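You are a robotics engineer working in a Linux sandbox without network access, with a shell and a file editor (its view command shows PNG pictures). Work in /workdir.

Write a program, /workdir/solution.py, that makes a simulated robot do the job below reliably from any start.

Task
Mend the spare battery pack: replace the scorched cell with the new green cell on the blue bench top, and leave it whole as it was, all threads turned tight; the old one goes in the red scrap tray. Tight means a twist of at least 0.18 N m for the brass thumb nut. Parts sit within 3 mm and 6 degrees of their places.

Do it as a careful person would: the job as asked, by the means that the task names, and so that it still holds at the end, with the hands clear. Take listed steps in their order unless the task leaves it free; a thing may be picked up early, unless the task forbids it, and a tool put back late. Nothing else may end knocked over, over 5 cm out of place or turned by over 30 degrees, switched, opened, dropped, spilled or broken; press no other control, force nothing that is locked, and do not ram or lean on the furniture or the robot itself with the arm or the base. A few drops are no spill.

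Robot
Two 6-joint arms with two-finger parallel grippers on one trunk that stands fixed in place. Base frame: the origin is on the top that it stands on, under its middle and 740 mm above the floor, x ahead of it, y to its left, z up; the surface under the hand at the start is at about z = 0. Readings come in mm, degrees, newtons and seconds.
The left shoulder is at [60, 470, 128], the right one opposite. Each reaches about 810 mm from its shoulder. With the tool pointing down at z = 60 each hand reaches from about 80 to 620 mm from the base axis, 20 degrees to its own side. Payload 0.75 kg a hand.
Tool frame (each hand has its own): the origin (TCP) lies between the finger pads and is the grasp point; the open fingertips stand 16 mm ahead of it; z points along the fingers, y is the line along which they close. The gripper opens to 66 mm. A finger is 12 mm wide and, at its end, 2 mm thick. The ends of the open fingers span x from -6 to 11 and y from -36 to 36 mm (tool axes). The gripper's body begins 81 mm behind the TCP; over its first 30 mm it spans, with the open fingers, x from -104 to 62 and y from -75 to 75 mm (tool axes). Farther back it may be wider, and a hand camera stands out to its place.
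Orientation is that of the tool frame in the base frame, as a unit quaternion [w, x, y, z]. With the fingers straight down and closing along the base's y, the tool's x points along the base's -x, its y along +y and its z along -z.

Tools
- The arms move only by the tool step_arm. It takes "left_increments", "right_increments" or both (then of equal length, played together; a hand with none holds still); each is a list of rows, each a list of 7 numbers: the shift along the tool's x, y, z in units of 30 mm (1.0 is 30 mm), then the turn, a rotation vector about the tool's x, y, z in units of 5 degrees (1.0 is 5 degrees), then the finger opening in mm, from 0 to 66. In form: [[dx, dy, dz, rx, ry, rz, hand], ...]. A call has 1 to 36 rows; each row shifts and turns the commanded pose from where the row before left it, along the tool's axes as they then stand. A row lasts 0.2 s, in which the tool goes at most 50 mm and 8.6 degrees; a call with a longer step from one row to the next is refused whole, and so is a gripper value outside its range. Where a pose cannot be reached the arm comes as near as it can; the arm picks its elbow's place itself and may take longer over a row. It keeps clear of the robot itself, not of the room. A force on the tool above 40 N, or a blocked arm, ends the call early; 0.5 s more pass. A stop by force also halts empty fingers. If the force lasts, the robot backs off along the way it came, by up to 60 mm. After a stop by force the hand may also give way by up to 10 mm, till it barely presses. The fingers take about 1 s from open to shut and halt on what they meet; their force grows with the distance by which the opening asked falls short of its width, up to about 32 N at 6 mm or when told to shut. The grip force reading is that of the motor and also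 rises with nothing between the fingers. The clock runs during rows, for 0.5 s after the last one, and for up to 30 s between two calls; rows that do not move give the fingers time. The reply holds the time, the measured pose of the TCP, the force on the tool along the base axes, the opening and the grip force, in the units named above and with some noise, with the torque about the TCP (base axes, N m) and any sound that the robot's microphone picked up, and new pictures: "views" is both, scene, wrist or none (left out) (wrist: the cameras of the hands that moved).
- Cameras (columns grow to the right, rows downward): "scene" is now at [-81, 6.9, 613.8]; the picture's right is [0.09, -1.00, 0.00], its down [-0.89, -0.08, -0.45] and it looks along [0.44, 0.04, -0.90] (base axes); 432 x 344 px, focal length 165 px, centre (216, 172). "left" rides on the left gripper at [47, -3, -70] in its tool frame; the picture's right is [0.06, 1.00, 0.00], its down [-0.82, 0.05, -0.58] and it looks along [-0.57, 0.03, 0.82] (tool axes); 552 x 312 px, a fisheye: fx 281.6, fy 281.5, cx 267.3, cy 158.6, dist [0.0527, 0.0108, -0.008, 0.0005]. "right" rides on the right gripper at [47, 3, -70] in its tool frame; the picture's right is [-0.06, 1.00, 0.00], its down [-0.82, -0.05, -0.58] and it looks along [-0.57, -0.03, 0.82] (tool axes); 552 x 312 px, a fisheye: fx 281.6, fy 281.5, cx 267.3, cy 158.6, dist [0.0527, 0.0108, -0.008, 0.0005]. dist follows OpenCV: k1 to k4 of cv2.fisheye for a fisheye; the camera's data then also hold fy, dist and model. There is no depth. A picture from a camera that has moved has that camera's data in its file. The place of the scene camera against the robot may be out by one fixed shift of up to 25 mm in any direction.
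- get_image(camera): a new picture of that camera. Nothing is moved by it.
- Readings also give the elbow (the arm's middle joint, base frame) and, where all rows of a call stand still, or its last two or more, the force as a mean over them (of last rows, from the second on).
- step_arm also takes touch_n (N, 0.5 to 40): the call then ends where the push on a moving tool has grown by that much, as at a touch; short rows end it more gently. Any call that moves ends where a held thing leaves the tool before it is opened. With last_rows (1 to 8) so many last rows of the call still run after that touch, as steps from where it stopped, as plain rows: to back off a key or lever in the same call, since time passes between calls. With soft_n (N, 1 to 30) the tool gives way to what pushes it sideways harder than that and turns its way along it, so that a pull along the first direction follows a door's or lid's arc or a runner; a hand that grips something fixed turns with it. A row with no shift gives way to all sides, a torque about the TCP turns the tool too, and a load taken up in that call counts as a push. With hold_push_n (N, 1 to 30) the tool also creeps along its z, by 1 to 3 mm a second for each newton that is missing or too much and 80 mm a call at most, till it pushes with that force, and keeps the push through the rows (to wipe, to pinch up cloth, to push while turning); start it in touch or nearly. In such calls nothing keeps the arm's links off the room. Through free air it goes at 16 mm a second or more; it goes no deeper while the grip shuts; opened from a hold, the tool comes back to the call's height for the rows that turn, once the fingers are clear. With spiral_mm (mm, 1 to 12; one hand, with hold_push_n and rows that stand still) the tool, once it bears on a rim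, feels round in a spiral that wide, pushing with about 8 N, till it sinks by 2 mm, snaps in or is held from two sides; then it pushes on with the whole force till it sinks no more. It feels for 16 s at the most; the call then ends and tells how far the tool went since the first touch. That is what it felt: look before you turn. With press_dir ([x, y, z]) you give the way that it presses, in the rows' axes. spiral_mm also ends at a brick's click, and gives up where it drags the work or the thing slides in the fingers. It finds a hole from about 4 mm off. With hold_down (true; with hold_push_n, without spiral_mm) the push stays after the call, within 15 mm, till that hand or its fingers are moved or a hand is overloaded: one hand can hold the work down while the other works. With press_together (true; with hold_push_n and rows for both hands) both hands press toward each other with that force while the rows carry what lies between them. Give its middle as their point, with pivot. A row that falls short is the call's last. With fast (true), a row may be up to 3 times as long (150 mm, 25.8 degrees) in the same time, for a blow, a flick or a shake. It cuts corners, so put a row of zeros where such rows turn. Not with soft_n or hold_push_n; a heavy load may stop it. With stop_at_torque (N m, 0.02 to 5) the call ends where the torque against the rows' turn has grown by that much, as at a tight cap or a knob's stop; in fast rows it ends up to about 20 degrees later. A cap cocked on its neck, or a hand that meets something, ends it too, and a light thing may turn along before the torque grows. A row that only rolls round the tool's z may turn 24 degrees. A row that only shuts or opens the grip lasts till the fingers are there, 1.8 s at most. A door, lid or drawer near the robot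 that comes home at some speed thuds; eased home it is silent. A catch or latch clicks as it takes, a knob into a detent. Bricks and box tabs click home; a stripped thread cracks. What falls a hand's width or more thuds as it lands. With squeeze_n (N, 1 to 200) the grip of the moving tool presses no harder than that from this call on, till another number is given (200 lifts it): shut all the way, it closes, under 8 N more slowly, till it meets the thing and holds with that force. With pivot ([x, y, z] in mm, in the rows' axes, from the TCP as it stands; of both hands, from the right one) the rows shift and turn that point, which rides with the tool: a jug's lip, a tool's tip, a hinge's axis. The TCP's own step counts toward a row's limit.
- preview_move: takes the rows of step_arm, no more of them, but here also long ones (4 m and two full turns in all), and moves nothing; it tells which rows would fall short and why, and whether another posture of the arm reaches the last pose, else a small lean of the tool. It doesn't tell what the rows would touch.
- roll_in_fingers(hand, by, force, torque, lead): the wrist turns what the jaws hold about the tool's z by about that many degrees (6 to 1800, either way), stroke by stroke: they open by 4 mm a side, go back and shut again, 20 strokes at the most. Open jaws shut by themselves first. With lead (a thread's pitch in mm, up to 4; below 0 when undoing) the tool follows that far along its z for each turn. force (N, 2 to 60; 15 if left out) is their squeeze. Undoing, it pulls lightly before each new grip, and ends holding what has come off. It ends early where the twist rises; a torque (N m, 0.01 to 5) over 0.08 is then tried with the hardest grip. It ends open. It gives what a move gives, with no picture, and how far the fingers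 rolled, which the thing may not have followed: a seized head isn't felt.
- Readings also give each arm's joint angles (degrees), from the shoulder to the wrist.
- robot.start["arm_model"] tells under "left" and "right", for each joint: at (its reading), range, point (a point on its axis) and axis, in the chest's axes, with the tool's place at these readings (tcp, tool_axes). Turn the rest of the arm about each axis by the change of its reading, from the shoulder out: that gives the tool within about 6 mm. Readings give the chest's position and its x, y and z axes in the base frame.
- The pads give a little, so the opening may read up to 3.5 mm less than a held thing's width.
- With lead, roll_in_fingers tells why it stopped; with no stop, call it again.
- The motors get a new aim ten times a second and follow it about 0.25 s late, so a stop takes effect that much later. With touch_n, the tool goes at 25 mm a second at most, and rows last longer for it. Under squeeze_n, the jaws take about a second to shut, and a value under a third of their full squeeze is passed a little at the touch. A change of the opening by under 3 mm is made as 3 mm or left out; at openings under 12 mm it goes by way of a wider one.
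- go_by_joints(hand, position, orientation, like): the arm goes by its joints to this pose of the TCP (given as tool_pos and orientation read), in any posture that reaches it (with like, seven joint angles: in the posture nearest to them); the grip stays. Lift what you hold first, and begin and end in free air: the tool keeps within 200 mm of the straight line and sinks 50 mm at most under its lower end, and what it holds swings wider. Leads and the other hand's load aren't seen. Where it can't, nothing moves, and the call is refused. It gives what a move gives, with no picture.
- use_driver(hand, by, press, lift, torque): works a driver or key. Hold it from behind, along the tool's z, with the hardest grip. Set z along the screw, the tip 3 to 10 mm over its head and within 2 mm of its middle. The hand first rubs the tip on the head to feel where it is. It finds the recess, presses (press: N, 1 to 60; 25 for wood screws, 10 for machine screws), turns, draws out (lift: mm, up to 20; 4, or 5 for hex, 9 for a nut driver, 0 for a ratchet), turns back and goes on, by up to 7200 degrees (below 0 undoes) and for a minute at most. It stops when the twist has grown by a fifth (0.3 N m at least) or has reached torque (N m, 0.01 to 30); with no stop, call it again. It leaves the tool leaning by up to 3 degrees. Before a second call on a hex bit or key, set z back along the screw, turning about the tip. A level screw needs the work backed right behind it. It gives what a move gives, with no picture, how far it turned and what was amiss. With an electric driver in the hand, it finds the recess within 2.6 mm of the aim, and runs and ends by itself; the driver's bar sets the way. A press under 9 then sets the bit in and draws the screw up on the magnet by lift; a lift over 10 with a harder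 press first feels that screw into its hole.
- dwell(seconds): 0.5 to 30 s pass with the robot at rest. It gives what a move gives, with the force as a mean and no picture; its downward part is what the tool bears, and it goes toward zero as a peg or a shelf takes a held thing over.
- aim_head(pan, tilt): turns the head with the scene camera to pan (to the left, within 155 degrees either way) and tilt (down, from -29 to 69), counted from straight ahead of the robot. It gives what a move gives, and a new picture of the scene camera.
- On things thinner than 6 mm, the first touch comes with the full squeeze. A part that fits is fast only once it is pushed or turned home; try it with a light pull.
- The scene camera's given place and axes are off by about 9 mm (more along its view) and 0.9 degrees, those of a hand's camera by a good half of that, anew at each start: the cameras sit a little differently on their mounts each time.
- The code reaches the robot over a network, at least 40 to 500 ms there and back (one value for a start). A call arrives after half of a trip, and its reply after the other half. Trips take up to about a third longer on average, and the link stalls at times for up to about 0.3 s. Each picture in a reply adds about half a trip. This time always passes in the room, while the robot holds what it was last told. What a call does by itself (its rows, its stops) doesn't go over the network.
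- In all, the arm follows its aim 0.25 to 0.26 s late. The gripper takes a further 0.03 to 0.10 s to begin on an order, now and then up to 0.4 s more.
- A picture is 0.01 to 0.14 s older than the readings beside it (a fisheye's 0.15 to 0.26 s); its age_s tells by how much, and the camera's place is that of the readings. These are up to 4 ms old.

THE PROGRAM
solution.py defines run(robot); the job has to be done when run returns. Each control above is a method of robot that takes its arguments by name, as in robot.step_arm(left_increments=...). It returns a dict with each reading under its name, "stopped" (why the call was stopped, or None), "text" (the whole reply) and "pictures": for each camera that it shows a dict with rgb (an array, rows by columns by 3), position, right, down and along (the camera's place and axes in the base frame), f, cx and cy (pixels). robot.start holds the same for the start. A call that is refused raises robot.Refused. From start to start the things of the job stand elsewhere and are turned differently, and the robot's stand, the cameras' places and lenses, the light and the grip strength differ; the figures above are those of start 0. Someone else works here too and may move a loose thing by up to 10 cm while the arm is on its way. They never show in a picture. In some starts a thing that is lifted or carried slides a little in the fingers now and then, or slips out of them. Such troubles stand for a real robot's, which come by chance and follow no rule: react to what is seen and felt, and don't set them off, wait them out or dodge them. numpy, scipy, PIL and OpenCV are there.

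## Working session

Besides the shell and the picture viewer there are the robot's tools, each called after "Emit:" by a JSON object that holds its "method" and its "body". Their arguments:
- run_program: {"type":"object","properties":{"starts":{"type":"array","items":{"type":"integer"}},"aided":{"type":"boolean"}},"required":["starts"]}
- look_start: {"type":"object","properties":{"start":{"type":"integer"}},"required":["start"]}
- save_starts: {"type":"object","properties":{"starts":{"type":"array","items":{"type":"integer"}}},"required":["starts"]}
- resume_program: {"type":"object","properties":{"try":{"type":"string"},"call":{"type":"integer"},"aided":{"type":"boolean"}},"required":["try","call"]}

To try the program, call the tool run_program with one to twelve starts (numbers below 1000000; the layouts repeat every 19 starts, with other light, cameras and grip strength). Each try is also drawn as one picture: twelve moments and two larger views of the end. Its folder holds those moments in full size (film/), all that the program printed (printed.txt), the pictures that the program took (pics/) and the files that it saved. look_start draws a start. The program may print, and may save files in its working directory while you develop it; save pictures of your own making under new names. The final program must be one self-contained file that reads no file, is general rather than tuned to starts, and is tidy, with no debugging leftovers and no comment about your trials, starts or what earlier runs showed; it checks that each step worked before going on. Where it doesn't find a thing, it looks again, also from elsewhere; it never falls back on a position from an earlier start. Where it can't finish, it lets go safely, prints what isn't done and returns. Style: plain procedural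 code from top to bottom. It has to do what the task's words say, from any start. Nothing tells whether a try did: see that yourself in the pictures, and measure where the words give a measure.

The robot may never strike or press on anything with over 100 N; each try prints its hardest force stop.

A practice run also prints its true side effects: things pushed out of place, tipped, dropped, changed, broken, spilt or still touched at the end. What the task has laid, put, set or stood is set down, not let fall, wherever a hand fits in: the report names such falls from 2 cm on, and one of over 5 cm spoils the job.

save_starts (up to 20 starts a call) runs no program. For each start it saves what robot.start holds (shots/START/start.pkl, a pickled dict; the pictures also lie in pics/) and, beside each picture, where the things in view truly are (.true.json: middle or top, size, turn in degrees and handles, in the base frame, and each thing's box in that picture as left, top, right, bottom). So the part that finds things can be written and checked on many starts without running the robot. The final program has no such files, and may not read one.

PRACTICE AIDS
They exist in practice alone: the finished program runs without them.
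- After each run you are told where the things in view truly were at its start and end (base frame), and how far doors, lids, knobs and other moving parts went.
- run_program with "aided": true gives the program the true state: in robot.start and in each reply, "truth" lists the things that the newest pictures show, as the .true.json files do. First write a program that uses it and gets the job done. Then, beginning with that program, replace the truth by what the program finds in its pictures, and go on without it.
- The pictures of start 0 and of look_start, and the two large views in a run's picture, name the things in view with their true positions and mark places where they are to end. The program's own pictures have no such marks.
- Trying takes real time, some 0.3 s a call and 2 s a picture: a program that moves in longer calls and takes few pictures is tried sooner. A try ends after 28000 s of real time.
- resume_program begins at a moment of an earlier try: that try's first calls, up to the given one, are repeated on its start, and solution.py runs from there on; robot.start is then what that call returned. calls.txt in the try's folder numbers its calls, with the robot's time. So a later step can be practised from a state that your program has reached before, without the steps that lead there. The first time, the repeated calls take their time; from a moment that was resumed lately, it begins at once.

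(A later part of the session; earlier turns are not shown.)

```bash
cd /workdir && wc -l src/*.py && cat src/_head.py src/a_geom.py src/b_edges.py src/c_parts.py
```

```text
    8 src/_head.py
   60 src/a_geom.py
  178 src/b_edges.py
   34 src/c_parts.py
  108 src/d_arm.py
   81 src/e_vision.py
  175 src/f_find.py
  164 src/g_motion.py
  168 src/h_survey.py
  290 src/i_handle.py
  110 src/j_nuts.py
  139 src/k_cells.py
   67 src/k_lost.py
  105 src/l_run.py
 1687 total
from types import SimpleNamespace as Record

import cv2
import numpy as np
from numpy.linalg import inv, norm
from scipy.spatial.transform import Rotation


# ------------------------------------------------------------------ geometry
# Poses are 4 x 4 matrices in millimetres; angles are in degrees.

def rotation(vector):
    return cv2.Rodrigues(np.radians(np.asarray(vector, float)))[0]


def rotation_vector(matrix):
    return Rotation.from_matrix(matrix[:3, :3]).as_rotvec(degrees=True)


def pose(position=(0, 0, 0), turn=(0, 0, 0)):
    """A pose from a position and a rotation (a vector or a matrix)."""
    result = np.eye(4)
    result[:3, :3] = turn if np.ndim(turn) == 2 else rotation(turn)
    result[:3, 3] = position
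    return result


def flat(x, y, z=0.0, yaw=0.0):
    return pose((x, y, z), (0, 0, yaw))


def nudged(base, step):
    """The pose after a shift and a turn (six numbers) along its own axes."""
    return base @ pose(step[:3], step[3:])


def difference(base, other):
    """The six numbers that nudge base onto other."""
    between = inv(base) @ other
    return np.r_[between[:3, 3], rotation_vector(between)]


def raised(base, height):
    return flat(0, 0, height) @ base


def placed(base, points):
    return np.asarray(points, float) @ base[:3, :3].T + base[:3, 3]


def heading(base):
    return np.degrees(np.arctan2(base[1, 0], base[0, 0]))


def wrapped(angle):
    return (angle + 180) % 360 - 180


def tool_pose(position, yaw, pitch=0.0):
    """Fingers down, the camera looking toward yaw; pitch swings the fingers that way."""
    return flat(*position, yaw) @ pose(turn=(0, 180 - pitch, 0))


def squared(matrix):
    left, _, right = np.linalg.svd(np.array(matrix, float))
    return left @ right


# ------------------------------------------------------------------ shapes and their edges
# A shape is a list of upright blocks with rounded corners; one without height is a mark.
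# A block's weight tells how much its edges count in a fit.

NEAR_REACHES, WIDE_REACHES = (6, 4, 3, 2, 2), (11, 8, 5, 3.5, 2.5, 2, 2)


def block(half_x, half_y, corner, bottom, top, colour=None, x=0.0, weight=1.0):
    return Record(half=np.array([half_x, half_y], float), corner=corner, bottom=bottom, top=top,
                  colour=colour, middle=np.array([x, 0.0]), weight=weight)


def disc(radius, bottom, top, colour=None, x=0.0, weight=1.0):
    return block(radius, radius, radius, bottom, top, colour, x, weight)


def lifted(shape, height, x=0.0, weight=1.0):
    return [Record(**{**vars(b), "bottom": b.bottom + height, "top": b.top + height,
                      "middle": b.middle + (x, 0), "weight": b.weight * weight}) for b in shape]


def outline(b, spacing):
    """Points round a block and their outward normals, in plan."""
    inner = b.half - b.corner
    count = max(3, int(np.pi / 2 * b.corner / spacing * 1.5))
    points, normals = [], []
    for quarter, signs in enumerate(((1, 1), (-1, 1), (-1, -1), (1, -1))):
        angles = (quarter + (np.arange(count) + 0.5) / count) * np.pi / 2
        arc = np.c_[np.cos(angles), np.sin(angles)]
        side = np.array([-np.sin(quarter * np.pi / 2), np.cos(quarter * np.pi / 2)])
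        length = 2 * inner[quarter % 2]
        steps = int(length / spacing)
        along = np.outer((np.arange(steps) + 0.5) * length / max(steps, 1), (-side[1], side[0]))
        points += [inner * signs + b.corner * arc, inner * signs + b.corner * side + along]
        normals += [arc, np.tile(side, (steps, 1))]
    return np.vstack(points) + b.middle, np.vstack(normals)


def hidden_by(b, points, eye):
    """Which points does the block hide from the eye?"""
    rays = eye - points
    rays[np.abs(rays) < 1e-9] = 1e-9
    low = (np.r_[b.middle - b.half, b.bottom] + 0.05 - points) / rays
    high = (np.r_[b.middle + b.half, b.top] - 0.05 - points) / rays
    enter, leave = np.minimum(low, high).max(1), np.maximum(low, high).min(1)
    if b.corner == b.half[0]:
        offset = points[:, :2] - b.middle
        square = (rays[:, :2] ** 2).sum(1)
        nearest = -(offset * rays[:, :2]).sum(1) / square
        depth = nearest ** 2 - ((offset ** 2).sum(1) - b.corner ** 2) / square
        enter = np.maximum(enter, nearest - np.sqrt(np.maximum(depth, 0)))
        leave = np.minimum(leave, nearest + np.sqrt(np.maximum(depth, 0)))
    return (leave > np.maximum(enter, 0) + 1e-6) & (enter < 1)


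def visible_edges(shape, eye, spacing=2.5):
    """Points on the outlines and marks that the eye sees, with their directions and weights."""
    found = []
    for b in shape:
        if not b.weight:
            continue
        plan, normals = outline(b, spacing)
        facing = ((eye[:2] - plan) * normals).sum(1) > 0
        along = np.c_[-normals[:, 1], normals[:, 0], np.zeros(len(plan))]
        rims = [(b.top, facing != (eye[2] > b.top)), (b.bottom, facing != (eye[2] < b.bottom))]
        if b.top == b.bottom:
            rims = [(b.top, np.ones(len(plan), bool))]
        points = [np.c_[plan, np.full(len(plan), z)][shown] for z, shown in rims]
        directions = [along[shown] for _, shown in rims]
        heights = np.arange(b.bottom + spacing / 2, b.top, spacing)
        for k in np.flatnonzero(facing != np.roll(facing, 1)):
            centre = plan[k] - b.corner * normals[k]
            to_eye = eye[:2] - centre
            angle = np.arctan2(to_eye[1], to_eye[0]) + (-1 if facing[k] else 1) * np.arccos(
                min(1.0, b.corner / norm(to_eye)))
            rim = centre + b.corner * np.array([np.cos(angle), np.sin(angle)])
            points.append(np.c_[np.tile(rim, (len(heights), 1)), heights])
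            directions.append(np.tile((0.0, 0.0, 1.0), (len(heights), 1)))
        points, directions = np.vstack(points), np.vstack(directions)
        shown = np.ones(len(points), bool)
        for other in shape:
            if other is not b and other.top > other.bottom:
                shown &= ~hidden_by(other, points, eye)
        found.append((points[shown], directions[shown], np.full(shown.sum(), b.weight)))
    return [np.concatenate(part) for part in zip(*found)]


def project(picture, points):
    """Pixels of points given in the camera's axes."""
    lens = picture.lens
    radius = np.hypot(points[..., 0], points[..., 1]) + 1e-9
    if lens.get("model") == "fisheye":
        angle = np.arctan2(radius, points[..., 2])
        spread = angle * np.polyval([*lens["dist"][::-1], 1], np.minimum(angle, 1.4) ** 2)
    else:
        spread = radius / np.maximum(points[..., 2], 1e-3)
    focal = (lens["f"], lens.get("fy", lens["f"]))
    return points[..., :2] * (spread / radius)[..., None] * focal + (lens["cx"], lens["cy"])


def sample(image, pixels):
    grid = np.clip(pixels, -1e4, 1e4).astype(np.float32)
    return cv2.remap(image, grid if grid.ndim == 3 else grid[:, None], None, cv2.INTER_LINEAR)


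def nearest_edges(picture, pixels, normals, reach):
    """How far along each normal the likeliest edge lies, how strong it is and whether it can be seen."""
    steps = np.arange(-reach - 1, reach + 1.01, 0.5)
    lines = pixels[:, None] + steps[:, None] * normals[:, None]
    across = (normals[:, ::-1] * (1.2, -1.2))[:, None]
    profile = sum(sample(picture.rgb, lines + side * across) for side in (-1, 0, 1)) / 3
    slope = norm(profile[:, 2:] - profile[:, :-2], axis=2)
    steps, clear = steps[1:-1], sample(picture.clear, lines)[:, 1:-1] > 0.99
    peak = np.zeros_like(clear)
    peak[:, 1:-1] = (slope[:, 1:-1] >= slope[:, :-2]) & (slope[:, 1:-1] > slope[:, 2:])
    merit = (peak & clear) * np.sqrt(slope) * np.exp(-(steps / reach) ** 2)
    rows, best = np.arange(len(pixels)), np.clip(merit.argmax(1), 1, len(steps) - 2)
    before, top, after = (slope[rows, best + k] for k in (-1, 0, 1))
    offset = steps[best] + np.clip((before - after) / np.minimum(before - 2 * top + after, -1e-6), -2, 2) / 4
    return offset, top * (merit[rows, best] > 0), clear[:, len(steps) // 2]


def edge_pixels(picture, relative, points, directions):
    """Where edge points fall in the picture, and the directions across them there."""
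    pixels = project(picture, placed(relative, points))
    tangents = project(picture, placed(relative, points + 0.1 * directions)) - pixels
    return pixels, tangents[:, ::-1] * (1, -1) / (norm(tangents, axis=1, keepdims=True) + 1e-12)


def slide_to_edges(picture, shape, relative):
    """The shift along a long shape's x that best brings its crosswise edges onto the picture's."""
    points, directions, _ = visible_edges(shape, inv(relative)[:3, 3])
    crosswise = abs(directions[:, 0]) < 0.7
    shifts, scores = np.arange(-60, 60.1, 1.0), []
    for shift in shifts:
        pixels, normals = edge_pixels(picture, relative, points[crosswise] + (shift, 0, 0), directions[crosswise])
        step = norm(sample(picture.rgb, pixels + 1.5 * normals) - sample(picture.rgb, pixels - 1.5 * normals), axis=2)
        scores.append(((np.minimum(step / 25, 1) - 0.5) * sample(picture.clear, pixels)).sum())
    return shifts[np.argmax(scores)]


def fit_edges(picture, edges_for, seen_from, prior, covariance, start=None, reaches=NEAR_REACHES):
    """Adjust a state so that a shape's edges lie on the picture's.

    seen_from(state) is the shape's pose in the camera's axes, edges_for(eye) its edges.
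    """
    stiffness = inv(covariance)
    state = np.array(prior if start is None else start, float)
    result = Record(state=state, covariance=covariance, support=0.0, share=0.0)
    for reach in reaches:
        relative = seen_from(state)
        points, directions, worth = edges_for(inv(relative)[:3, 3])
        if len(points) < 8:
            return result
        pixels, normals = edge_pixels(picture, relative, points, directions)
        offsets, strength, clear = nearest_edges(picture, pixels, normals, reach)
        used = clear & (strength > 2.5)
        if used.sum() < 8:
            return result
        by_pose = np.stack([((project(picture, placed(nudged(relative, step), points)) - pixels)
                             * normals).sum(1) for step in np.eye(6) * 0.01], 1) / 0.01
        by_state = np.stack([difference(relative, seen_from(state + step))
                             for step in np.eye(len(state)) * 0.01], 1) / 0.01
        slopes, width = by_pose @ by_state, max(0.6, 0.3 * reach)
        trust = used * worth * np.minimum(strength / 12, 1) / width ** 2 / max(2, worth[used].sum() / 60)
        change = np.zeros(len(state))
        for _ in range(5):
            weights = trust / (1 + ((offsets - slopes @ change) / width) ** 2) ** 2
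            normal = slopes.T @ (slopes * weights[:, None]) + stiffness
            change = np.linalg.solve(normal, slopes.T @ (weights * offsets) - stiffness @ (state - prior))
        state = state + change
    agree = used * np.exp(-((offsets - slopes @ change) / 1.3) ** 2) * np.minimum(strength / 6, 1)
    crosswise = clear & (abs(directions[:, 0]) < 0.7)
    share = min(agree.sum() / clear.sum(), (agree[crosswise].sum() + 2) / (crosswise.sum() + 2))
    strain = (state - prior) @ stiffness @ (state - prior)
    return Record(state=state, covariance=inv(normal), share=share, support=share * agree.sum() - strain)



# ------------------------------------------------------------------ the things of the job
# Each shape has its origin under its middle and its x along its length.

STUD_X, STUD_TOP, CUP_TOP = (-92.0, 92.0), 126.0, 28.0
SLOT_X = (-60.0, -20.0, 20.0, 60.0)
SEAT = {"cell": 14.0, "spacer": 76.0, "board": 84.7, "hood": 14.0, "nut": 116.0}
CELL_LENGTH, CRADLE_HEIGHT, TRAY_FLOOR = 70.0, 22.0, 4.0
NUT_REST = 122.0
LYING = pose(turn=(0, 90, 0)) @ flat(0, 0, -CELL_LENGTH / 2)

NUT = [disc(13, 5, 15.35), disc(12.5, 15.5, 15.5, "yellow", weight=0), disc(3.15, 16, 16, weight=2)]
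HOOD = [block(110.6, 27.5, 4.4, 0.4, 102, "grey"), *(disc(3.7, 102, 102, x=x) for x in STUD_X)]
BOARD = [block(102.8, 18.9, 3.4, 5.3, 6.4, "green"), block(15.5, 12, 0.5, 6.4, 22.5, weight=0.4),
         *(disc(3.6, 6.4, 6.4, x=x) for x in STUD_X)]
SPACER = [block(105, 22, 4.6, 0.2, 13.4, "yellow"), *(disc(9.3, 13.4, 13.4, x=x) for x in SLOT_X),
          *(disc(3.5, 13.4, 13.4, x=x) for x in STUD_X)]
NEW_CELL = [disc(16, 0.6, 55, "green"), disc(16, 55, 69.4, "red"), disc(13, 0, 0.6), disc(7, 69.4, 70.2)]
OLD_CELL = [disc(16, 0.6, 69.4, "brown")]
TRAY = [block(65, 55, 10, 1, 32, "red")]
BASE = [block(119.9, 45.8, 3.6, 3.3, 12, "dark"), *(disc(2.65, 14, STUD_TOP, x=x) for x in STUD_X),
        *(disc(18.7, 14, CUP_TOP, x=x, weight=0) for x in SLOT_X)]

TRUNK = [disc(66, 0, 110), disc(38, 110, 600)]
GRIPPER_BODY = np.mgrid[-104:63:20.75, -75:76:18.75, -81:-80].reshape(3, -1).T

# How each is held from above: the tool's height over its foot, its width, the opening that frees it,
# and how high over its seat it first meets the studs or the cup's rim.
GRIPS = {"nut": Record(height=20, width=26, opening=42, entry=4),
         "hood": Record(height=95, width=55, opening=66, entry=13),
         "board": Record(height=26.5, width=24, opening=42, entry=36.5),
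         "spacer": Record(height=18.5, width=44, opening=60, entry=42),
         "old cell": Record(height=65, width=32, opening=46, entry=14),
         "new cell": Record(height=65, width=32, opening=46, entry=14)}
```

```bash
cd /workdir && cat src/d_arm.py src/e_vision.py src/f_find.py
```

```text
# ------------------------------------------------------------------ the arms
# An arm's errors are twelve numbers: six for the joints' readings and six for the camera's mount.

JOINTS = [0, 1, 3, 4, 5, 6]
JOINT_DOUBT = (1.0, 0.8, 0.8, 2.5, 2.5, 4.0)
MOUNT_DOUBT = (4.0, 4.0, 6.0, 0.35, 0.35, 0.35)


def new_arm(robot, name):
    start = robot.start
    model, lens = start["arm_model"][name], start["pictures"][name]
    chest = np.array(start["chest position"])
    axes = np.array(model["axis"])[JOINTS]
    arm = Record(robot=robot, name=name, axes=axes / norm(axes, axis=1, keepdims=True),
                 points=np.array(model["point"])[JOINTS] + chest,
                 home=np.array(model["at"])[JOINTS], limits=np.array(model["range"])[JOINTS],
                 home_tool=pose(model["tcp"] + chest, squared(model["tool_axes"]).T),
                 errors=np.zeros(12), doubt=np.diag(np.r_[JOINT_DOUBT, MOUNT_DOUBT, np.ones(6)] ** 2),
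                 trim=np.zeros(6), sightings=0, tracking=False, opening=66.0, load=None, hold=None, lost=None)
    arm.shoulder, arm.spin = arm.points[1], np.sign(arm.axes[5] @ arm.home_tool[:3, 2])
    take_readings(arm, start)
    arm.aim, arm.last_view = arm.joints, arm.joints
    camera = pose(lens["position"], squared([lens["right"], lens["down"], lens["along"]]).T)
    arm.mount = inv(forward(arm, arm.joints)) @ camera
    return arm


def chain(arm, joints):
    """The tool's pose, and how it shifts and turns for a degree of each joint."""
    moved, axes, points = np.eye(4), [], []
    for axis, point, angle in zip(arm.axes, arm.points, joints - arm.home):
        axes.append(moved[:3, :3] @ axis)
        points.append(placed(moved, point))
        turn = rotation(axis * angle)
        moved = moved @ pose(point - turn @ point, turn)
    tool = moved @ arm.home_tool
    return tool, np.c_[np.radians(np.cross(axes, tool[:3, 3] - points)), axes].T


def forward(arm, joints):
    return chain(arm, joints)[0]


def gap(base, other):
    """The shift and turn from one pose to another, along the base frame's axes."""
    return np.r_[other[:3, 3] - base[:3, 3], rotation_vector(other[:3, :3] @ base[:3, :3].T)]


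def take_readings(arm, reply):
    """Blend the rounded joint angles with the tool's pose into finer angles."""
    w, x, y, z = reply[arm.name + "_orientation"]
    read = pose(reply[arm.name + "_tool_pos"], Rotation.from_quat([x, y, z, w]).as_matrix())
    joints = np.array(reply[arm.name + "_joint angles"])[JOINTS]
    tool, slopes = chain(arm, joints)
    weights = 1 / np.repeat([0.08, 0.05, 0.035], [3, 3, 6])
    arm.joints = joints + np.linalg.lstsq(np.vstack([slopes, np.eye(6)]) * weights[:, None],
                                          np.r_[gap(tool, read), np.zeros(6)] * weights, rcond=None)[0]
    arm.width = reply[arm.name + "_gripper_width"]
    arm.twist = np.dot(reply[arm.name + "_torque"], tool[:3, 2])
    arm.stopped = reply.get("stopped")


def tool_now(arm):
    return forward(arm, arm.joints + arm.errors[:6])


def mount_of(arm, errors=None):
    return nudged(arm.mount, (arm.errors if errors is None else errors)[6:12])


def camera_of(arm, picture, errors=None):
    errors = arm.errors if errors is None else errors
    return forward(arm, picture.joints + errors[:6]) @ mount_of(arm, errors)


def joints_for(arm, goal):
    """The joint readings at which the tool truly has this pose, with the elbow up; None out of reach."""
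    joints = np.array([bearing(arm, goal[:3, 3]) * arm.axes[0, 2], 0, 80, 0, 95, 0.0])
    turn = forward(arm, joints)[:3, :3].T @ goal[:3, :3]
    joints[5] = arm.spin * np.degrees(np.arctan2(turn[1, 0] - turn[0, 1], turn[0, 0] + turn[1, 1]))
    weights = np.repeat([1.0, 3.0], 3)
    for _ in range(40):
        tool, slopes = chain(arm, joints)
        miss, slopes = gap(tool, goal) * weights, slopes * weights[:, None]
        if norm(miss) < 0.01:
            return wrapped(joints - arm.errors[:6])
        step = np.linalg.solve(slopes.T @ slopes + 0.003 * np.eye(6), slopes.T @ miss)
        joints = joints + step * min(1, 20 / abs(step).max())
    return None


def bearing(arm, point):
    return np.degrees(np.arctan2(point[1] - arm.shoulder[1], point[0] - arm.shoulder[0]))


def radius_of(arm, point):
    return norm(np.asarray(point)[..., :2] - arm.shoulder[:2], axis=-1)


def strain_of(arm, goal):
    """0 for a comfortable pose, more for one near full stretch or a joint's end."""
    joints = joints_for(arm, goal)
    if joints is None:
        return 1000.0
    stretch = norm(placed(goal, (0, 0, -200)) - arm.shoulder)
    beyond = np.maximum(arm.limits[:, 0] + 8 - joints, joints - arm.limits[:, 1] + 8)
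    return max(stretch - 565, 0) + 10 * np.maximum(beyond, 0).sum()

# ------------------------------------------------------------------ pictures

def colour_maps(rgb):
    """For each colour a map that is 1 where the picture has it, balanced on the blue bench top."""
    red, green, blue = np.log(rgb + 6).transpose(2, 0, 1)
    warm, cool, light = red - green, blue - green, green - np.log(125)
    bench = (cool - warm > 0.2) & (abs(warm + 0.22) < 0.22) & (cool < 0.4) & (light > -0.7)
    if bench.mean() > 0.04:
        warm = warm - np.median(warm[bench]) - 0.22
        cool = cool - np.median(cool[bench]) + 0.13
        light = light - np.median(green[bench]) + np.log(125)
    plain = (abs(warm) < 0.2) & (abs(cool) < 0.22) & (cool - warm < 0.23)
    return {"blue": (cool - warm > 0.23) & (cool > 0.02) & (warm > -0.5) & (light > -0.9),
            "yellow": (cool < np.where(light > 0.35, -0.25, -0.75)) & (warm > -0.15) & (warm < 0.6),
            "green": (warm < -0.5) & (cool < -0.1),
            "red": (warm > 0.7) & (cool > -0.5),
            "brown": (warm > -0.03) & (warm < 0.8) & (light < -0.4),
            "grey": plain & (light > -0.95) & (light < 0.25),
            "dark": (abs(warm) < 0.3) & (abs(cool) < 0.3) & (light < -0.55)}


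def finger_lines(width, side):
    """A finger's outline as its camera sees it: root, two corners of the tip, knuckle, housing."""
    corners = np.array([(-40.0, 2.0, -108.0), (-0.3, 0.0, 15.3), (8.7, 0.0, 16.0), (22.0, 17.7, -38.9),
                        (22.0, 150.0, -38.9)])
    return (corners + (0, width / 2, 0)) * (1, side, 1)


def finger_edges(width):
    points, directions = [], []
    for side in (-1, 1):
        root, far, near, knuckle, _ = finger_lines(width, side)
        for start, end, length in ((far, root, 35), (far, near, 8), (near, knuckle, 45)):
            direction = (end - start) / norm(end - start)
            steps = np.arange(1.0, length, length / 14)
            points.append(start + steps[:, None] * direction)
            directions.append(np.tile(direction, (len(steps), 1)))
    points = np.vstack(points)
    return points, np.vstack(directions), np.ones(len(points))


def mask_fingers(arm, picture):
    """Mark the part of the picture that the fingers leave clear."""
    covered = np.zeros(picture.rgb.shape[:2], np.uint8)
    for side in (-1, 1):
        corners = finger_lines(picture.width, side)
        line = np.vstack([np.linspace(a, b, 20) for a, b in zip(corners, corners[1:])])
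        pixels = project(picture, placed(inv(mount_of(arm)), line))
        beyond = [(side * 2000, pixels[-1, 1]), (side * 2000, 2000), (pixels[0, 0], 2000)]
        cv2.fillPoly(covered, [np.vstack([pixels, beyond]).astype(np.int32)], 1)
    picture.clear = 1 - cv2.dilate(covered, np.ones((7, 7), np.uint8)).astype(np.float32)
    picture.clear[[0, 1, -2, -1]] = picture.clear[:, [0, 1, -2, -1]] = 0


def new_picture(arm, lens):
    rgb = cv2.GaussianBlur(np.asarray(lens["rgb"], np.float32), (0, 0), 0.7)
    picture = Record(lens=lens, rgb=rgb, colours=colour_maps(rgb), joints=arm.joints, width=arm.width)
    mask_fingers(arm, picture)
    return picture


def calibrate_mount(arm, pictures):
    """Find the camera's place on the hand from the dark fingers, which stand alike in all pictures."""
    blend = Record(lens=pictures[0].lens, rgb=np.max([p.rgb for p in pictures], 0),
                   clear=np.ones_like(pictures[0].clear))
    edges = points, directions, _ = finger_edges(pictures[0].width)
    brightness = cv2.GaussianBlur(np.minimum(blend.rgb[..., 2], 110), (0, 0), 2)
    inside = placed(inv(arm.mount), points)
    inward = np.cross(inside, directions @ arm.mount[:3, :3])
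    inward *= (np.sign((inward @ arm.mount[:3, :3].T)[:, 1] * points[:, 1]) / norm(inward, axis=1))[:, None]
    shifts = np.mgrid[-15:15.1:1.5, -15:15.1:1.5, -21:21.1:3].reshape(3, -1).T
    sides = [sample(brightness, project(blend, inside + step * inward - shifts[:, None])) for step in (-1, 1)]
    start = np.r_[shifts[abs(sides[0] - sides[1]).sum(1).argmax()], 0, 0, 0]
    fit = fit_edges(blend, lambda eye: edges, lambda state: inv(nudged(arm.mount, state)),
                    np.zeros(6), np.diag(MOUNT_DOUBT) ** 2, start)
    if fit.share > 0.5:
        arm.errors[6:], arm.doubt[6:12, 6:12] = fit.state, fit.covariance + np.diag([0.09] * 3 + [0] * 3)
        for picture in pictures:
            mask_fingers(arm, picture)
    return fit.share > 0.5

# ------------------------------------------------------------------ finding things

def new_thing(name, shape, turns, seat=None):
    """turns: through how many degrees about the upright the thing has to be sought.

    seat is its pose in the pack when it is put on; spot is its pose there now, or None while it is off.
    """
    return Record(name=name, shape=shape, turns=turns, pose=None, seat=seat, spot=seat,
                  doubt=np.array([8, 8, 1.5, 0.6, 0.6, 4]))


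def colour_probes(shape):
    """Points that should and should not show a colour: (colour, points, weight) for each group."""
    groups = []
    for b in shape:
        if b.colour is None:
            continue
        plan, normals = outline(b, b.half.sum() / 7)
        inside = np.vstack([plan - 3 * normals, (plan[::2] - b.middle) * (0.8, 0.4) + b.middle])
        inset = min(3, (b.top - b.bottom) / 4)
        for z in (b.bottom + inset, b.top - inset):
            for ring, weight in ((inside, 1.0), (plan + 5 * normals, -0.5)):
                groups.append((b.colour, np.c_[ring, np.full(len(ring), z)], weight / len(ring)))
    return groups


def telling(shape, colour, points, weight, eye):
    """Which probes tell something from this eye: inner ones not hidden, outer ones off the outline."""
    shown = np.ones(len(points), bool)
    for b in shape:
        if b.top > b.bottom and (b.colour == colour) == (weight < 0):
            shown &= ~hidden_by(b, points if weight > 0 else 3 * points - 2 * eye, eye)
    return points[shown]


def colour_votes(picture, colour, pixels):
    """1 where the colour shows, -1 where it does not and 0 where nothing can be seen."""
    return sample((2 * picture.colours[colour].astype(np.float32) - 1) * picture.clear, pixels)


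def colour_match(picture, shape, relative):
    """How well the colours agree with a shape at a pose in the camera's axes, from -1 to 1."""
    agreed, seen = 0.0, 1e-6
    for colour, points, weight in colour_probes(shape):
        points = telling(shape, colour, points, weight, inv(relative)[:3, 3])
        if len(points):
            pixels = project(picture, placed(relative, points))
            agreed += weight * colour_votes(picture, colour, pixels).sum()
            seen += abs(weight) * sample(picture.clear, pixels).sum()
    return agreed / seen


def search(picture, camera, thing, around, span, count=3):
    """The likeliest poses of a thing by its colours, shifted by up to span and turned from a pose."""
    cell = 2.0 if span < 130 else 4.0
    reach, size = int(140 / cell), 2 * int(span / cell) + 1
    steps = (np.arange(size + 2 * reach) - reach - size // 2) * cell
    yaws = np.arange(0, max(thing.turns, 1), 4.0) - thing.turns // 8 * 4
    scores, total, layers = np.zeros((len(yaws), size, size), np.float32), 1e-6, {}
    origin, attitude = flat(*around[:3, 3]), pose(turn=around[:3, :3])
    for colour, points, weight in colour_probes(thing.shape):
        if weight > 0:
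            points = telling(thing.shape, colour, points, weight, 1e5 * around[2, :3])
        points = placed(attitude, points)
        total += abs(weight) * len(points)
        turned = np.rint([placed(flat(0, 0, 0, yaw), points)[:, :2] / cell for yaw in yaws]).astype(int) + reach
        for k, height in enumerate(np.rint(points[:, 2] / 3) * 3):
            if (colour, height) not in layers:
                plane = np.stack(np.broadcast_arrays(steps[:, None], steps, height), -1)
                layers[colour, height] = colour_votes(
                    picture, colour, project(picture, placed(inv(camera) @ origin, plane)))
            layer = layers[colour, height] * np.float32(weight)
            for score, (i, j) in zip(scores, turned[:, k]):
                score += layer[i:i + size, j:j + size]
    steps = steps[reach:reach + size]
    best = scores.max(0) / total - 0.1 * np.hypot(steps[:, None], steps) / span
    poses = []
    while len(poses) < count and best.max() > 0.05:
        i, j = np.unravel_index(best.argmax(), best.shape)
        poses.append(origin @ flat(steps[i], steps[j], 0, yaws[scores[:, i, j].argmax()]) @ attitude)
        best[np.hypot(steps[:, None] - steps[i], steps - steps[j]) < 14] = -1
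    return poses


def rated(picture, shape, fit, relative):
    fit.relative, fit.colour = relative, colour_match(picture, shape, relative)
    enough = fit.support > np.clip(shape[0].half[0], 18, 30)
    fit.good = enough and fit.share > 0.5 and fit.colour > 0.4 or fit.share > 0.66 and fit.support > 40
    fit.merit = fit.support * (0.7 + max(fit.colour, 0))
    return fit


def fit_thing(arm, picture, thing, place, tracked=False, wrist=(0, 0)):
    """Fit a thing's pose, and with it the arm's errors, to a picture."""
    doubt = arm.doubt.copy()
    if not tracked:
        upright = np.kron(np.eye(2), place[:3, :3])
        doubt[12:], doubt[:, 12:] = 0, 0
        doubt[12:, 12:] = upright.T @ np.diag(thing.doubt ** 2) @ upright
    moved = norm((picture.joints - arm.last_view)[:5])
    doubt += np.diag(np.r_[np.full(6, 0.0004 + 0.00001 * moved ** 2), np.zeros(6), 0.04, 0.04, 0, 0, 0, 0.01])

    def seen_from(state):
        return inv(camera_of(arm, picture, state)) @ nudged(place, state[12:])

    prior = np.r_[arm.errors, np.zeros(6)]
    start = prior + np.r_[0, 0, 0, wrist, np.zeros(13)]
    fit = fit_edges(picture, lambda eye: visible_edges(thing.shape, eye), seen_from, prior, doubt, start,
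                    NEAR_REACHES if tracked else WIDE_REACHES)
    fit.pose, fit.tracked = nudged(place, fit.state[12:]), tracked
    return rated(picture, thing.shape, fit, seen_from(fit.state))


def locate(arm, picture, thing, span=110, around=None):
    """Update a thing's pose from a picture, if it shows there. Views of the pack also calibrate the arm."""
    is_pack, around = thing.name == "pack", thing.pose if around is None else around
    starts = search(picture, camera_of(arm, picture), thing, around, span) if span else []
    fits = [fit_thing(arm, picture, thing, place) for place in starts]
    if fits and thing.turns == 180:
        first = max(fits, key=lambda f: f.merit)
        long = thing.shape[0].half[0] > 80
        variant = flat(slide_to_edges(picture, thing.shape, first.relative), 0) if long else flat(0, 0, 0, 90)
        fits.append(fit_thing(arm, picture, thing, first.pose @ variant))
    if thing.pose is not None:
        fits.append(fit_thing(arm, picture, thing, thing.pose, is_pack and arm.tracking))
        fits[-1].merit *= 1.15
    if is_pack and thing.pose is not None and arm.sightings < 3 and all(f.share < 0.75 for f in fits):
        fits += [fit_thing(arm, picture, thing, thing.pose, wrist=wrist)
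                 for wrist in np.mgrid[-7.5:7.6:1.5, -7.5:7.6:1.5].reshape(2, -1).T]
    fit = max((f for f in fits if f.good), key=lambda f: f.merit, default=None)
    log_fits(arm, picture, thing, fits, fit)  #DEV
    if fit and is_pack:
        arm.errors, arm.doubt, arm.last_view, arm.tracking = fit.state[:12], fit.covariance, picture.joints, True
        arm.sightings += 1
    if fit:
        thing.pose = camera_of(arm, picture) @ fit.relative
    return fit is not None


def locate_load(arm, picture):
    """Update how the held thing sits in the fingers: as before, slid down, or swung between the pads."""
    shape, camera = arm.load.shape, inv(mount_of(arm))
    down = np.r_[-tool_now(arm)[2, :3] * (1, 0, 1), 0, 0, 0]

    def seen_from(state):
        return camera @ pose(state[:3], state[3:]) @ arm.hold

    def attempt(doubt, start=None):
        fit = fit_edges(picture, lambda eye: visible_edges(shape, eye, 1.5), seen_from, np.zeros(6), doubt, start)
        return rated(picture, shape, fit, seen_from(fit.state))

    fits = [attempt(0.7 ** 2 * np.eye(6))]
    fits[0].merit *= 1.15
    if fits[0].share < 0.75 or norm(fits[0].state) > 1.2:
        swing = 4.0 if arm.load.turns == 180 else 1.2
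        loose = np.diag([1.2, 0.7, 1.2, 0.7, swing, 0.7]) ** 2 + 5 ** 2 * np.outer(down, down)
        fits += [attempt(loose, slide * down + (0, 0, 0, 0, pitch, 0))
                 for slide in (0, -4, 4, 8) for pitch in (0, -1.5 * swing, 1.5 * swing)]
    fit = max((f for f in fits if f.good), key=lambda f: f.merit, default=None)
    log_hold(arm, picture, fits, fit)  #DEV
    if fit:
        arm.hold = inv(camera) @ fit.relative
    return fit is not None


def mask_load(arm, picture):
    covered = np.zeros(picture.clear.shape, np.uint8)
    relative = inv(mount_of(arm)) @ arm.hold
    for b in arm.load.shape:
        plan, _ = outline(b, 8)
        for z in np.linspace(b.bottom, b.top, int((b.top - b.bottom) / 6) + 2):
            pixels = project(picture, placed(relative, np.c_[plan, np.full(len(plan), z)]))
            cv2.fillPoly(covered, [np.clip(pixels, -3000, 3000).astype(np.int32)], 1)
    picture.clear = picture.clear * (1 - cv2.dilate(covered, np.ones((9, 9), np.uint8)))
```

```bash
cd /workdir && cat src/g_motion.py src/h_survey.py
```

```text
# ------------------------------------------------------------------ moving

# How far each joint stays behind its aim, in degrees: by its friction, and for each 100 mm of the hand's lever.
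FRICTION = np.array([0.11, 0.089, 0.203, 0.12, 0.26, 0.06])
LEVER_FRICTION = np.array([0, 0.146, 0.096, 0, 0, 0])
LEVER_SAG = np.array([0, 0.221, 0.157, 1.94, 0.535, 0])


class Trouble(Exception):
    """A step could not be done."""


def holds(arm, name):
    return -4.5 < arm.width - GRIPS[name].width < 2.0


def heed(arm, reply):
    """Take in a reply, and notice a stop or a lost load."""
    take_readings(arm, reply)
    if arm.stopped:
        arm.aim = arm.joints
    log_call(arm, reply)  #DEV
    if arm.load is not None and not holds(arm, arm.load.name):
        arm.lost, arm.load = arm.load, None
        arm.lost.pose = tool_now(arm) @ arm.hold
        raise Trouble(f"the {arm.lost.name} slipped out of the {arm.name} hand")
    return reply


def play(arm, rows, **options):
    rows = [[float(value) for value in row] for row in rows]
    return heed(arm, arm.robot.step_arm(**{arm.name + "_increments": rows}, **options))


def still(arm, count=1):
    return [[0, 0, 0, 0, 0, 0, arm.opening]] * count


def roll_rows(arm, angle):
    count = int(abs(angle) / 23.5) + 1
    return [[0, 0, 0, 0, 0, angle / count / 5, arm.opening]] * count


def set_opening(arm, opening, **options):
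    if opening != arm.opening or options:
        arm.opening = opening
        play(arm, still(arm), **options)


def look(arm):
    return new_picture(arm, play(arm, still(arm), views="wrist")["pictures"][arm.name])


def reach_for(arm, goal):
    joints = joints_for(arm, goal)
    if joints is None:
        raise Trouble(f"the {arm.name} arm cannot reach {np.round(goal[:3, 3])}")
    return joints


def lead_for(arm, wanted):
    """How far beyond some joint angles to aim so that the joints come to rest on them."""
    tool, slopes = chain(arm, wanted)
    lever = (np.degrees(slopes[:3].T) + np.cross(slopes[3:].T, -160 * tool[:3, 2]))[:, 2] / 100
    sense = np.clip((wanted - arm.joints) / 0.1, -1, 1)
    return LEVER_SAG * lever + (FRICTION + LEVER_FRICTION * abs(lever)) * sense + arm.trim


def hop(arm, wanted):
    """A short move by the joints, which repeats more exactly than rows do."""
    aim = wanted + lead_for(arm, wanted)
    goal = forward(arm, aim)
    x, y, z, w = Rotation.from_matrix(goal[:3, :3]).as_quat().tolist()
    try:
        reply = arm.robot.go_by_joints(hand=arm.name, position=goal[:3, 3].tolist(), orientation=[w, x, y, z],
                                       like=np.insert(aim, 2, 0).tolist())
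    except arm.robot.Refused:
        log_note('REFUSED hop')  #DEV
        follow(arm, arm.aim, aim, 8.0)
    else:
        arm.aim = aim
        heed(arm, reply)


def path_poses(arm, start, end, count):
    """Poses on a line between two postures, bent round the trunk and the shoulder, rolling evenly."""
    first, last = forward(arm, start)[:3, 3], forward(arm, end)[:3, 3]
    poses = []
    for part in np.linspace(0, 1, count + 1):
        point = first + part * (last - first)
        for centre, room in ((np.zeros(2), 165), (arm.shoulder[:2], 240)):
            room = min(room, norm(first[:2] - centre), norm(last[:2] - centre))
            point[:2] = centre + (point[:2] - centre) * max(1, room / norm(point[:2] - centre))
        between = forward(arm, start + part * (end - start))
        swing = rotation((0, 0, bearing(arm, point) - bearing(arm, between[:3, 3])))
        poses.append(pose(point, swing @ between[:3, :3]))
    return poses


def follow(arm, start, end, pace):
    """Lead the aim to one posture and on to another, by pace mm a row at most."""
    count, steps = 1, None
    while steps is None or norm(steps[1:, :3], axis=1).max() > pace or norm(steps[1:, 3:], axis=1).max() > 8:
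        poses = [forward(arm, arm.aim), *path_poses(arm, start, end, count)]
        steps = np.array([difference(a, b) for a, b in zip(poses, poses[1:])])
        count += 1 + count // 8
    rows = [[*step[:3] / 30, *step[3:] / 5, arm.opening] for step in steps]
    arm.aim = end
    for first in range(0, len(rows), 36):
        play(arm, rows[first:first + 36])
        if arm.stopped:
            break
    if abs(arm.aim - arm.joints).max() > 4:
        arm.aim = arm.joints


def travel(arm, goal, pace=30.0):
    """Go straight to a pose."""
    wanted, arm.trim = reach_for(arm, goal), np.zeros(6)
    for _ in range(2):
        lead = lead_for(arm, wanted)
        follow(arm, arm.joints + lead, wanted + lead, pace)
        if abs(wanted - arm.joints).max() < 3:
            return
        if "force" in (arm.stopped or ""):
            break
    raise Trouble(f"the {arm.name} arm is held up on its way")


def shift(arm, offset, pace=15.0):
    travel(arm, flat(*offset) @ tool_now(arm), pace)


def miss_of(arm, goal, points):
    """How far the farthest of some points that ride with the tool is from its place, across the upright."""
    offsets = placed(tool_now(arm), points) - placed(goal, points)
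    return max(norm(offsets[:, :2], axis=1).max(), abs(offsets[:, 2]).max() / 2)


def settle(arm, goal, tolerance, points=((0, 0, 0),)):
    """Bring the tool exactly onto a pose in free air."""
    wanted = reach_for(arm, goal)
    if abs(wanted - arm.joints).max() > 8:
        travel(arm, goal, 20.0)
    for attempt in range(8):
        if miss_of(arm, goal, points) < tolerance * (1 + 0.1 * attempt):
            break
        hop(arm, wanted)
        arm.trim = np.clip(arm.trim + 0.3 * np.clip(wanted - arm.joints, -0.5, 0.5), -0.4, 0.4)
    log_settle(arm, goal, points, attempt)  #DEV


def glide(arm, goal, step=18.0):
    """Go to a pose in short hops till something is in the way; returns how far the tool stays short."""
    way = goal[:3, 3] - tool_now(arm)[:3, 3]
    direction, count = way / (norm(way) + 1e-9), int(norm(way) / step) + 1
    for left in np.linspace(1, 0, count + 1)[1:]:
        waypoint = flat(*(-left * way)) @ goal
        hop(arm, reach_for(arm, waypoint))
        if gap(tool_now(arm), waypoint)[:3] @ direction > 3.0 or arm.stopped:
            break
    log_settle(arm, goal, ((0, 0, 0),), 'glide')  #DEV
    return gap(tool_now(arm), goal)[:3] @ direction

# ------------------------------------------------------------------ getting to know the bench

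SAFE_HEIGHT = 155.0
GRID_STEP = 5.0
GRID = np.mgrid[-350:650:GRID_STEP, -1000:1000:GRID_STEP].transpose(1, 2, 0)
LOOKOUTS = ((285, 350, 0), (250, 250, -95), (210, 290, 180))
MORE_LOOKOUTS = ((230, 120, -90), (280, 420, 70), (150, 220, -150), (300, 200, -30))


def lookout(arm, x, y, yaw):
    side = np.sign(arm.shoulder[1])
    return tool_pose((x, side * y, 305), side * yaw)


def go_home(arm):
    move_over(arm, lookout(arm, 290, 440, 0))


def move_over(arm, goal):
    """Go to a pose; for more than a short way, pass over everything that stands on the bench."""
    here = tool_now(arm)
    height = SAFE_HEIGHT + max(0 if arm.load is None else here[2, 3] - (here @ arm.hold)[2, 3], 16)
    if norm(gap(here, goal)[:2]) > 25 or norm(gap(here, goal)[3:]) > 20:
        if here[2, 3] < height - 3:
            shift(arm, (0, 0, height - here[2, 3]), 20.0)
        if goal[2, 3] < height - 3:
            travel(arm, raised(goal, height - goal[2, 3]))
    travel(arm, goal)


def use(job, arm):
    """Get the other arm out of the way."""
    other = job.right if arm is job.left else job.left
    if radius_of(other, tool_now(other)[:3, 3]) > 260 or tool_now(other)[2, 3] < 280:
        go_home(other)
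    return arm


def viewpoint(arm, target, roll, offset, height):
    """A pose near a point from which the camera sees it just ahead of the fingertips."""
    swing = bearing(arm, target)
    spot = placed(flat(*target[:2], 0, swing), (*offset, 0))[:2] - arm.shoulder[:2]
    spot = arm.shoulder[:2] + spot * np.clip(norm(spot), 260, 440) / norm(spot)
    tool = tool_pose((*spot * max(1, 170 / norm(spot)), height), swing + roll)
    sight = tool[:3, :3] @ rotation((0, -24, 0))[:, 2]
    toward = target - placed(tool, arm.mount[:3, 3])
    axis = np.cross(sight, toward / norm(toward))
    return pose(tool[:3, 3], rotation(np.degrees(axis)) @ tool[:3, :3])


def seek(arm, thing, around=None):
    """Look for a thing from above its last place, then all over the arm's side; a second view must agree."""
    around = thing.pose if around is None else around
    views = [viewpoint(arm, around[:3, 3], roll, (-30, 0), 270) for roll in (0, 70)]
    for view in views + [lookout(arm, *spot) for spot in LOOKOUTS + MORE_LOOKOUTS]:
        if strain_of(arm, view) > 15:
            continue
        move_over(arm, view)
        picture = look_past_load(arm)
        if locate(arm, picture, thing, 120, around) or locate(arm, picture, thing, 420, around):
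            move_over(arm, viewpoint(arm, thing.pose[:3, 3], -30, (-30, 20), 240))
            if locate(arm, look_past_load(arm), thing, 40):
                return
    raise Trouble(f"the {thing.name} cannot be found")


def survey(job, arm):
    """Calibrate the arm on its own fingers and on the pack, and map the free bench top."""
    set_opening(arm, 66.0)
    pictures, pack = [], job.pack
    for number, spot in enumerate(LOOKOUTS + MORE_LOOKOUTS, 1):
        travel(arm, lookout(arm, *spot), 45.0)
        pictures.append(look(arm))
        if number >= len(LOOKOUTS) and calibrate_mount(arm, pictures):
            break
    else:
        raise Trouble(f"the {arm.name} camera does not show its fingers")
    middle = flat(190, 130)
    if pack.pose is None and not any(locate(arm, picture, pack, 320, middle) for picture in pictures):
        seek(arm, pack, middle)
    for roll, offset, height in ((-20, (-70, 0), 285), (-100, (-10, -70), 250), (-35, (-120, -90), 230),
                                 (35, (-120, 90), 275), (100, (0, 60), 245), (40, (-20, 0), 220)):
        view = viewpoint(arm, placed(pack.pose, (0, 0, 90)), roll, offset, height)
        if strain_of(arm, view) < 15:
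            travel(arm, view, 45.0)
            pictures.append(look(arm))
            locate(arm, pictures[-1], pack)
    while arm.sightings < 4:
        seek(arm, pack)
    for picture in pictures:
        points = placed(inv(camera_of(arm, picture)), np.dstack([GRID, np.zeros(GRID.shape[:2])]))
        job.free |= (colour_votes(picture, "blue", project(picture, points)) > 0.9) & (norm(points, axis=2) < 700)
    job.open_air = cv2.morphologyEx(job.free.astype(np.uint8), cv2.MORPH_CLOSE, np.ones((35, 35))) > 0


def grid_cells(points):
    cells = np.rint((points[..., :2] - GRID[0, 0]) / GRID_STEP).astype(int)
    return np.clip(cells, 0, np.array(GRID.shape[:2]) - 1)


def footprint(shape, place):
    plan, _ = outline(shape[0], 28)
    corners = np.vstack([np.c_[plan, np.full(len(plan), z)] for z in (shape[0].bottom, shape[0].top)])
    return np.unique(placed(place, corners)[:, :2].round(), axis=0)


def room_map(job, standing):
    """For each cell of the bench map, the distance to its edge or to one of these (thing, pose) pairs."""
    free = np.pad(job.free[1:-1, 1:-1], 1).astype(np.uint8)
    for thing, place in standing:
        corners = grid_cells(footprint(thing.shape, place))
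        cv2.fillConvexPoly(free, cv2.convexHull(corners[:, ::-1].astype(np.int32)), 0)
    return cv2.distanceTransform(free, cv2.DIST_L2, 5) * GRID_STEP


def best_spot(job, arm, thing, standing, pull):
    """A score and the best pose on the bench for a thing and the gripper over it, drawn a little one way."""
    hold = arm.hold if thing is arm.load else inv(top_grip(thing.name, 0, 10))
    rest = np.eye(4) if abs(hold[2, 2]) > 0.7 else raised(LYING, 16)
    grip, foot = rest @ inv(hold), footprint(thing.shape, rest)
    body = placed(grip, GRIPPER_BODY[::2])[:, :2]
    body *= 0.6 if thing.name == "hood" else 0.9
    tall = [(other, place) for other, place in standing
            if max(b.top for b in other.shape) > grip[2, 3] + 50 and (thing.name, other.name) != ("nut", "hood")]
    room, headroom = room_map(job, standing), room_map(job, tall)
    spots = GRID[::2, ::2][room[::2, ::2] > 35]
    from_trunk = norm(spots - np.clip(spots, (-200, 0), (0, 0)), axis=1)
    spots = spots[(abs(radius_of(arm, spots) - 330) < 125) & (from_trunk > 195)
                  & (spots[:, 1] * np.sign(arm.shoulder[1]) > 90)]
    bearings, awkward = bearing(arm, spots.T), 0.04 * abs(radius_of(arm, spots) - 320)
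    best = (-np.inf, -np.inf, None)
    for yaw in range(0, 360, 15) if len(spots) else ():
        turned = flat(0, 0, 0, yaw)
        clear, above = (area[tuple(grid_cells(spots[:, None] + points @ turned[:2, :2].T).T)].min(0)
                        for area, points in ((room, foot), (headroom, body)))
        roll = abs(wrapped(heading(turned @ grip) + 180 - bearings))
        score = np.minimum(clear, 45) + np.minimum(above, 25) - awkward - 0.04 * roll
        score[(clear < 24) | (above < 8) | (roll > 150)] = -np.inf
        k = (score + spots @ pull).argmax()
        if score[k] + spots[k] @ pull > best[0]:
            best = (score[k] + spots[k] @ pull, score[k], flat(*spots[k], 0, yaw) @ rest)
    return best[1:]


def free_spot(job, arm):
    """A pose on the bench for the held thing that leaves room for the parts still to come off."""
    things = [thing for thing in [*job.parts.values(), *job.nuts] if thing is not arm.load]
    waiting = [part for part in job.parts.values() if part.spot is not None and arm is job.left]
    queue = sorted([arm.load, *waiting], key=lambda thing: -thing.shape[0].half.prod())
    best, best_score, chance = None, -np.inf, np.random.default_rng(0)
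    for attempt in range(40):
        standing = [(thing, thing.pose) for thing in [job.pack, *things] if thing.spot is None]
        worst = np.inf
        for thing in queue:
            score, place = best_spot(job, arm, thing, standing, chance.normal(0, 0.1, 2) * (attempt > 0))
            worst = min(worst, score)
            if worst <= best_score:
                break
            standing.append((thing, place))
        else:
            best, best_score = next(place for thing, place in standing if thing is arm.load), worst
        if best_score > 58:
            break
    if best is None:
        raise Trouble(f"the bench has no room for the {arm.load.name}")
    log_note('spot', arm.load.name, best[:2, 3], heading(best), best_score, attempt)  #DEV
    return best
```

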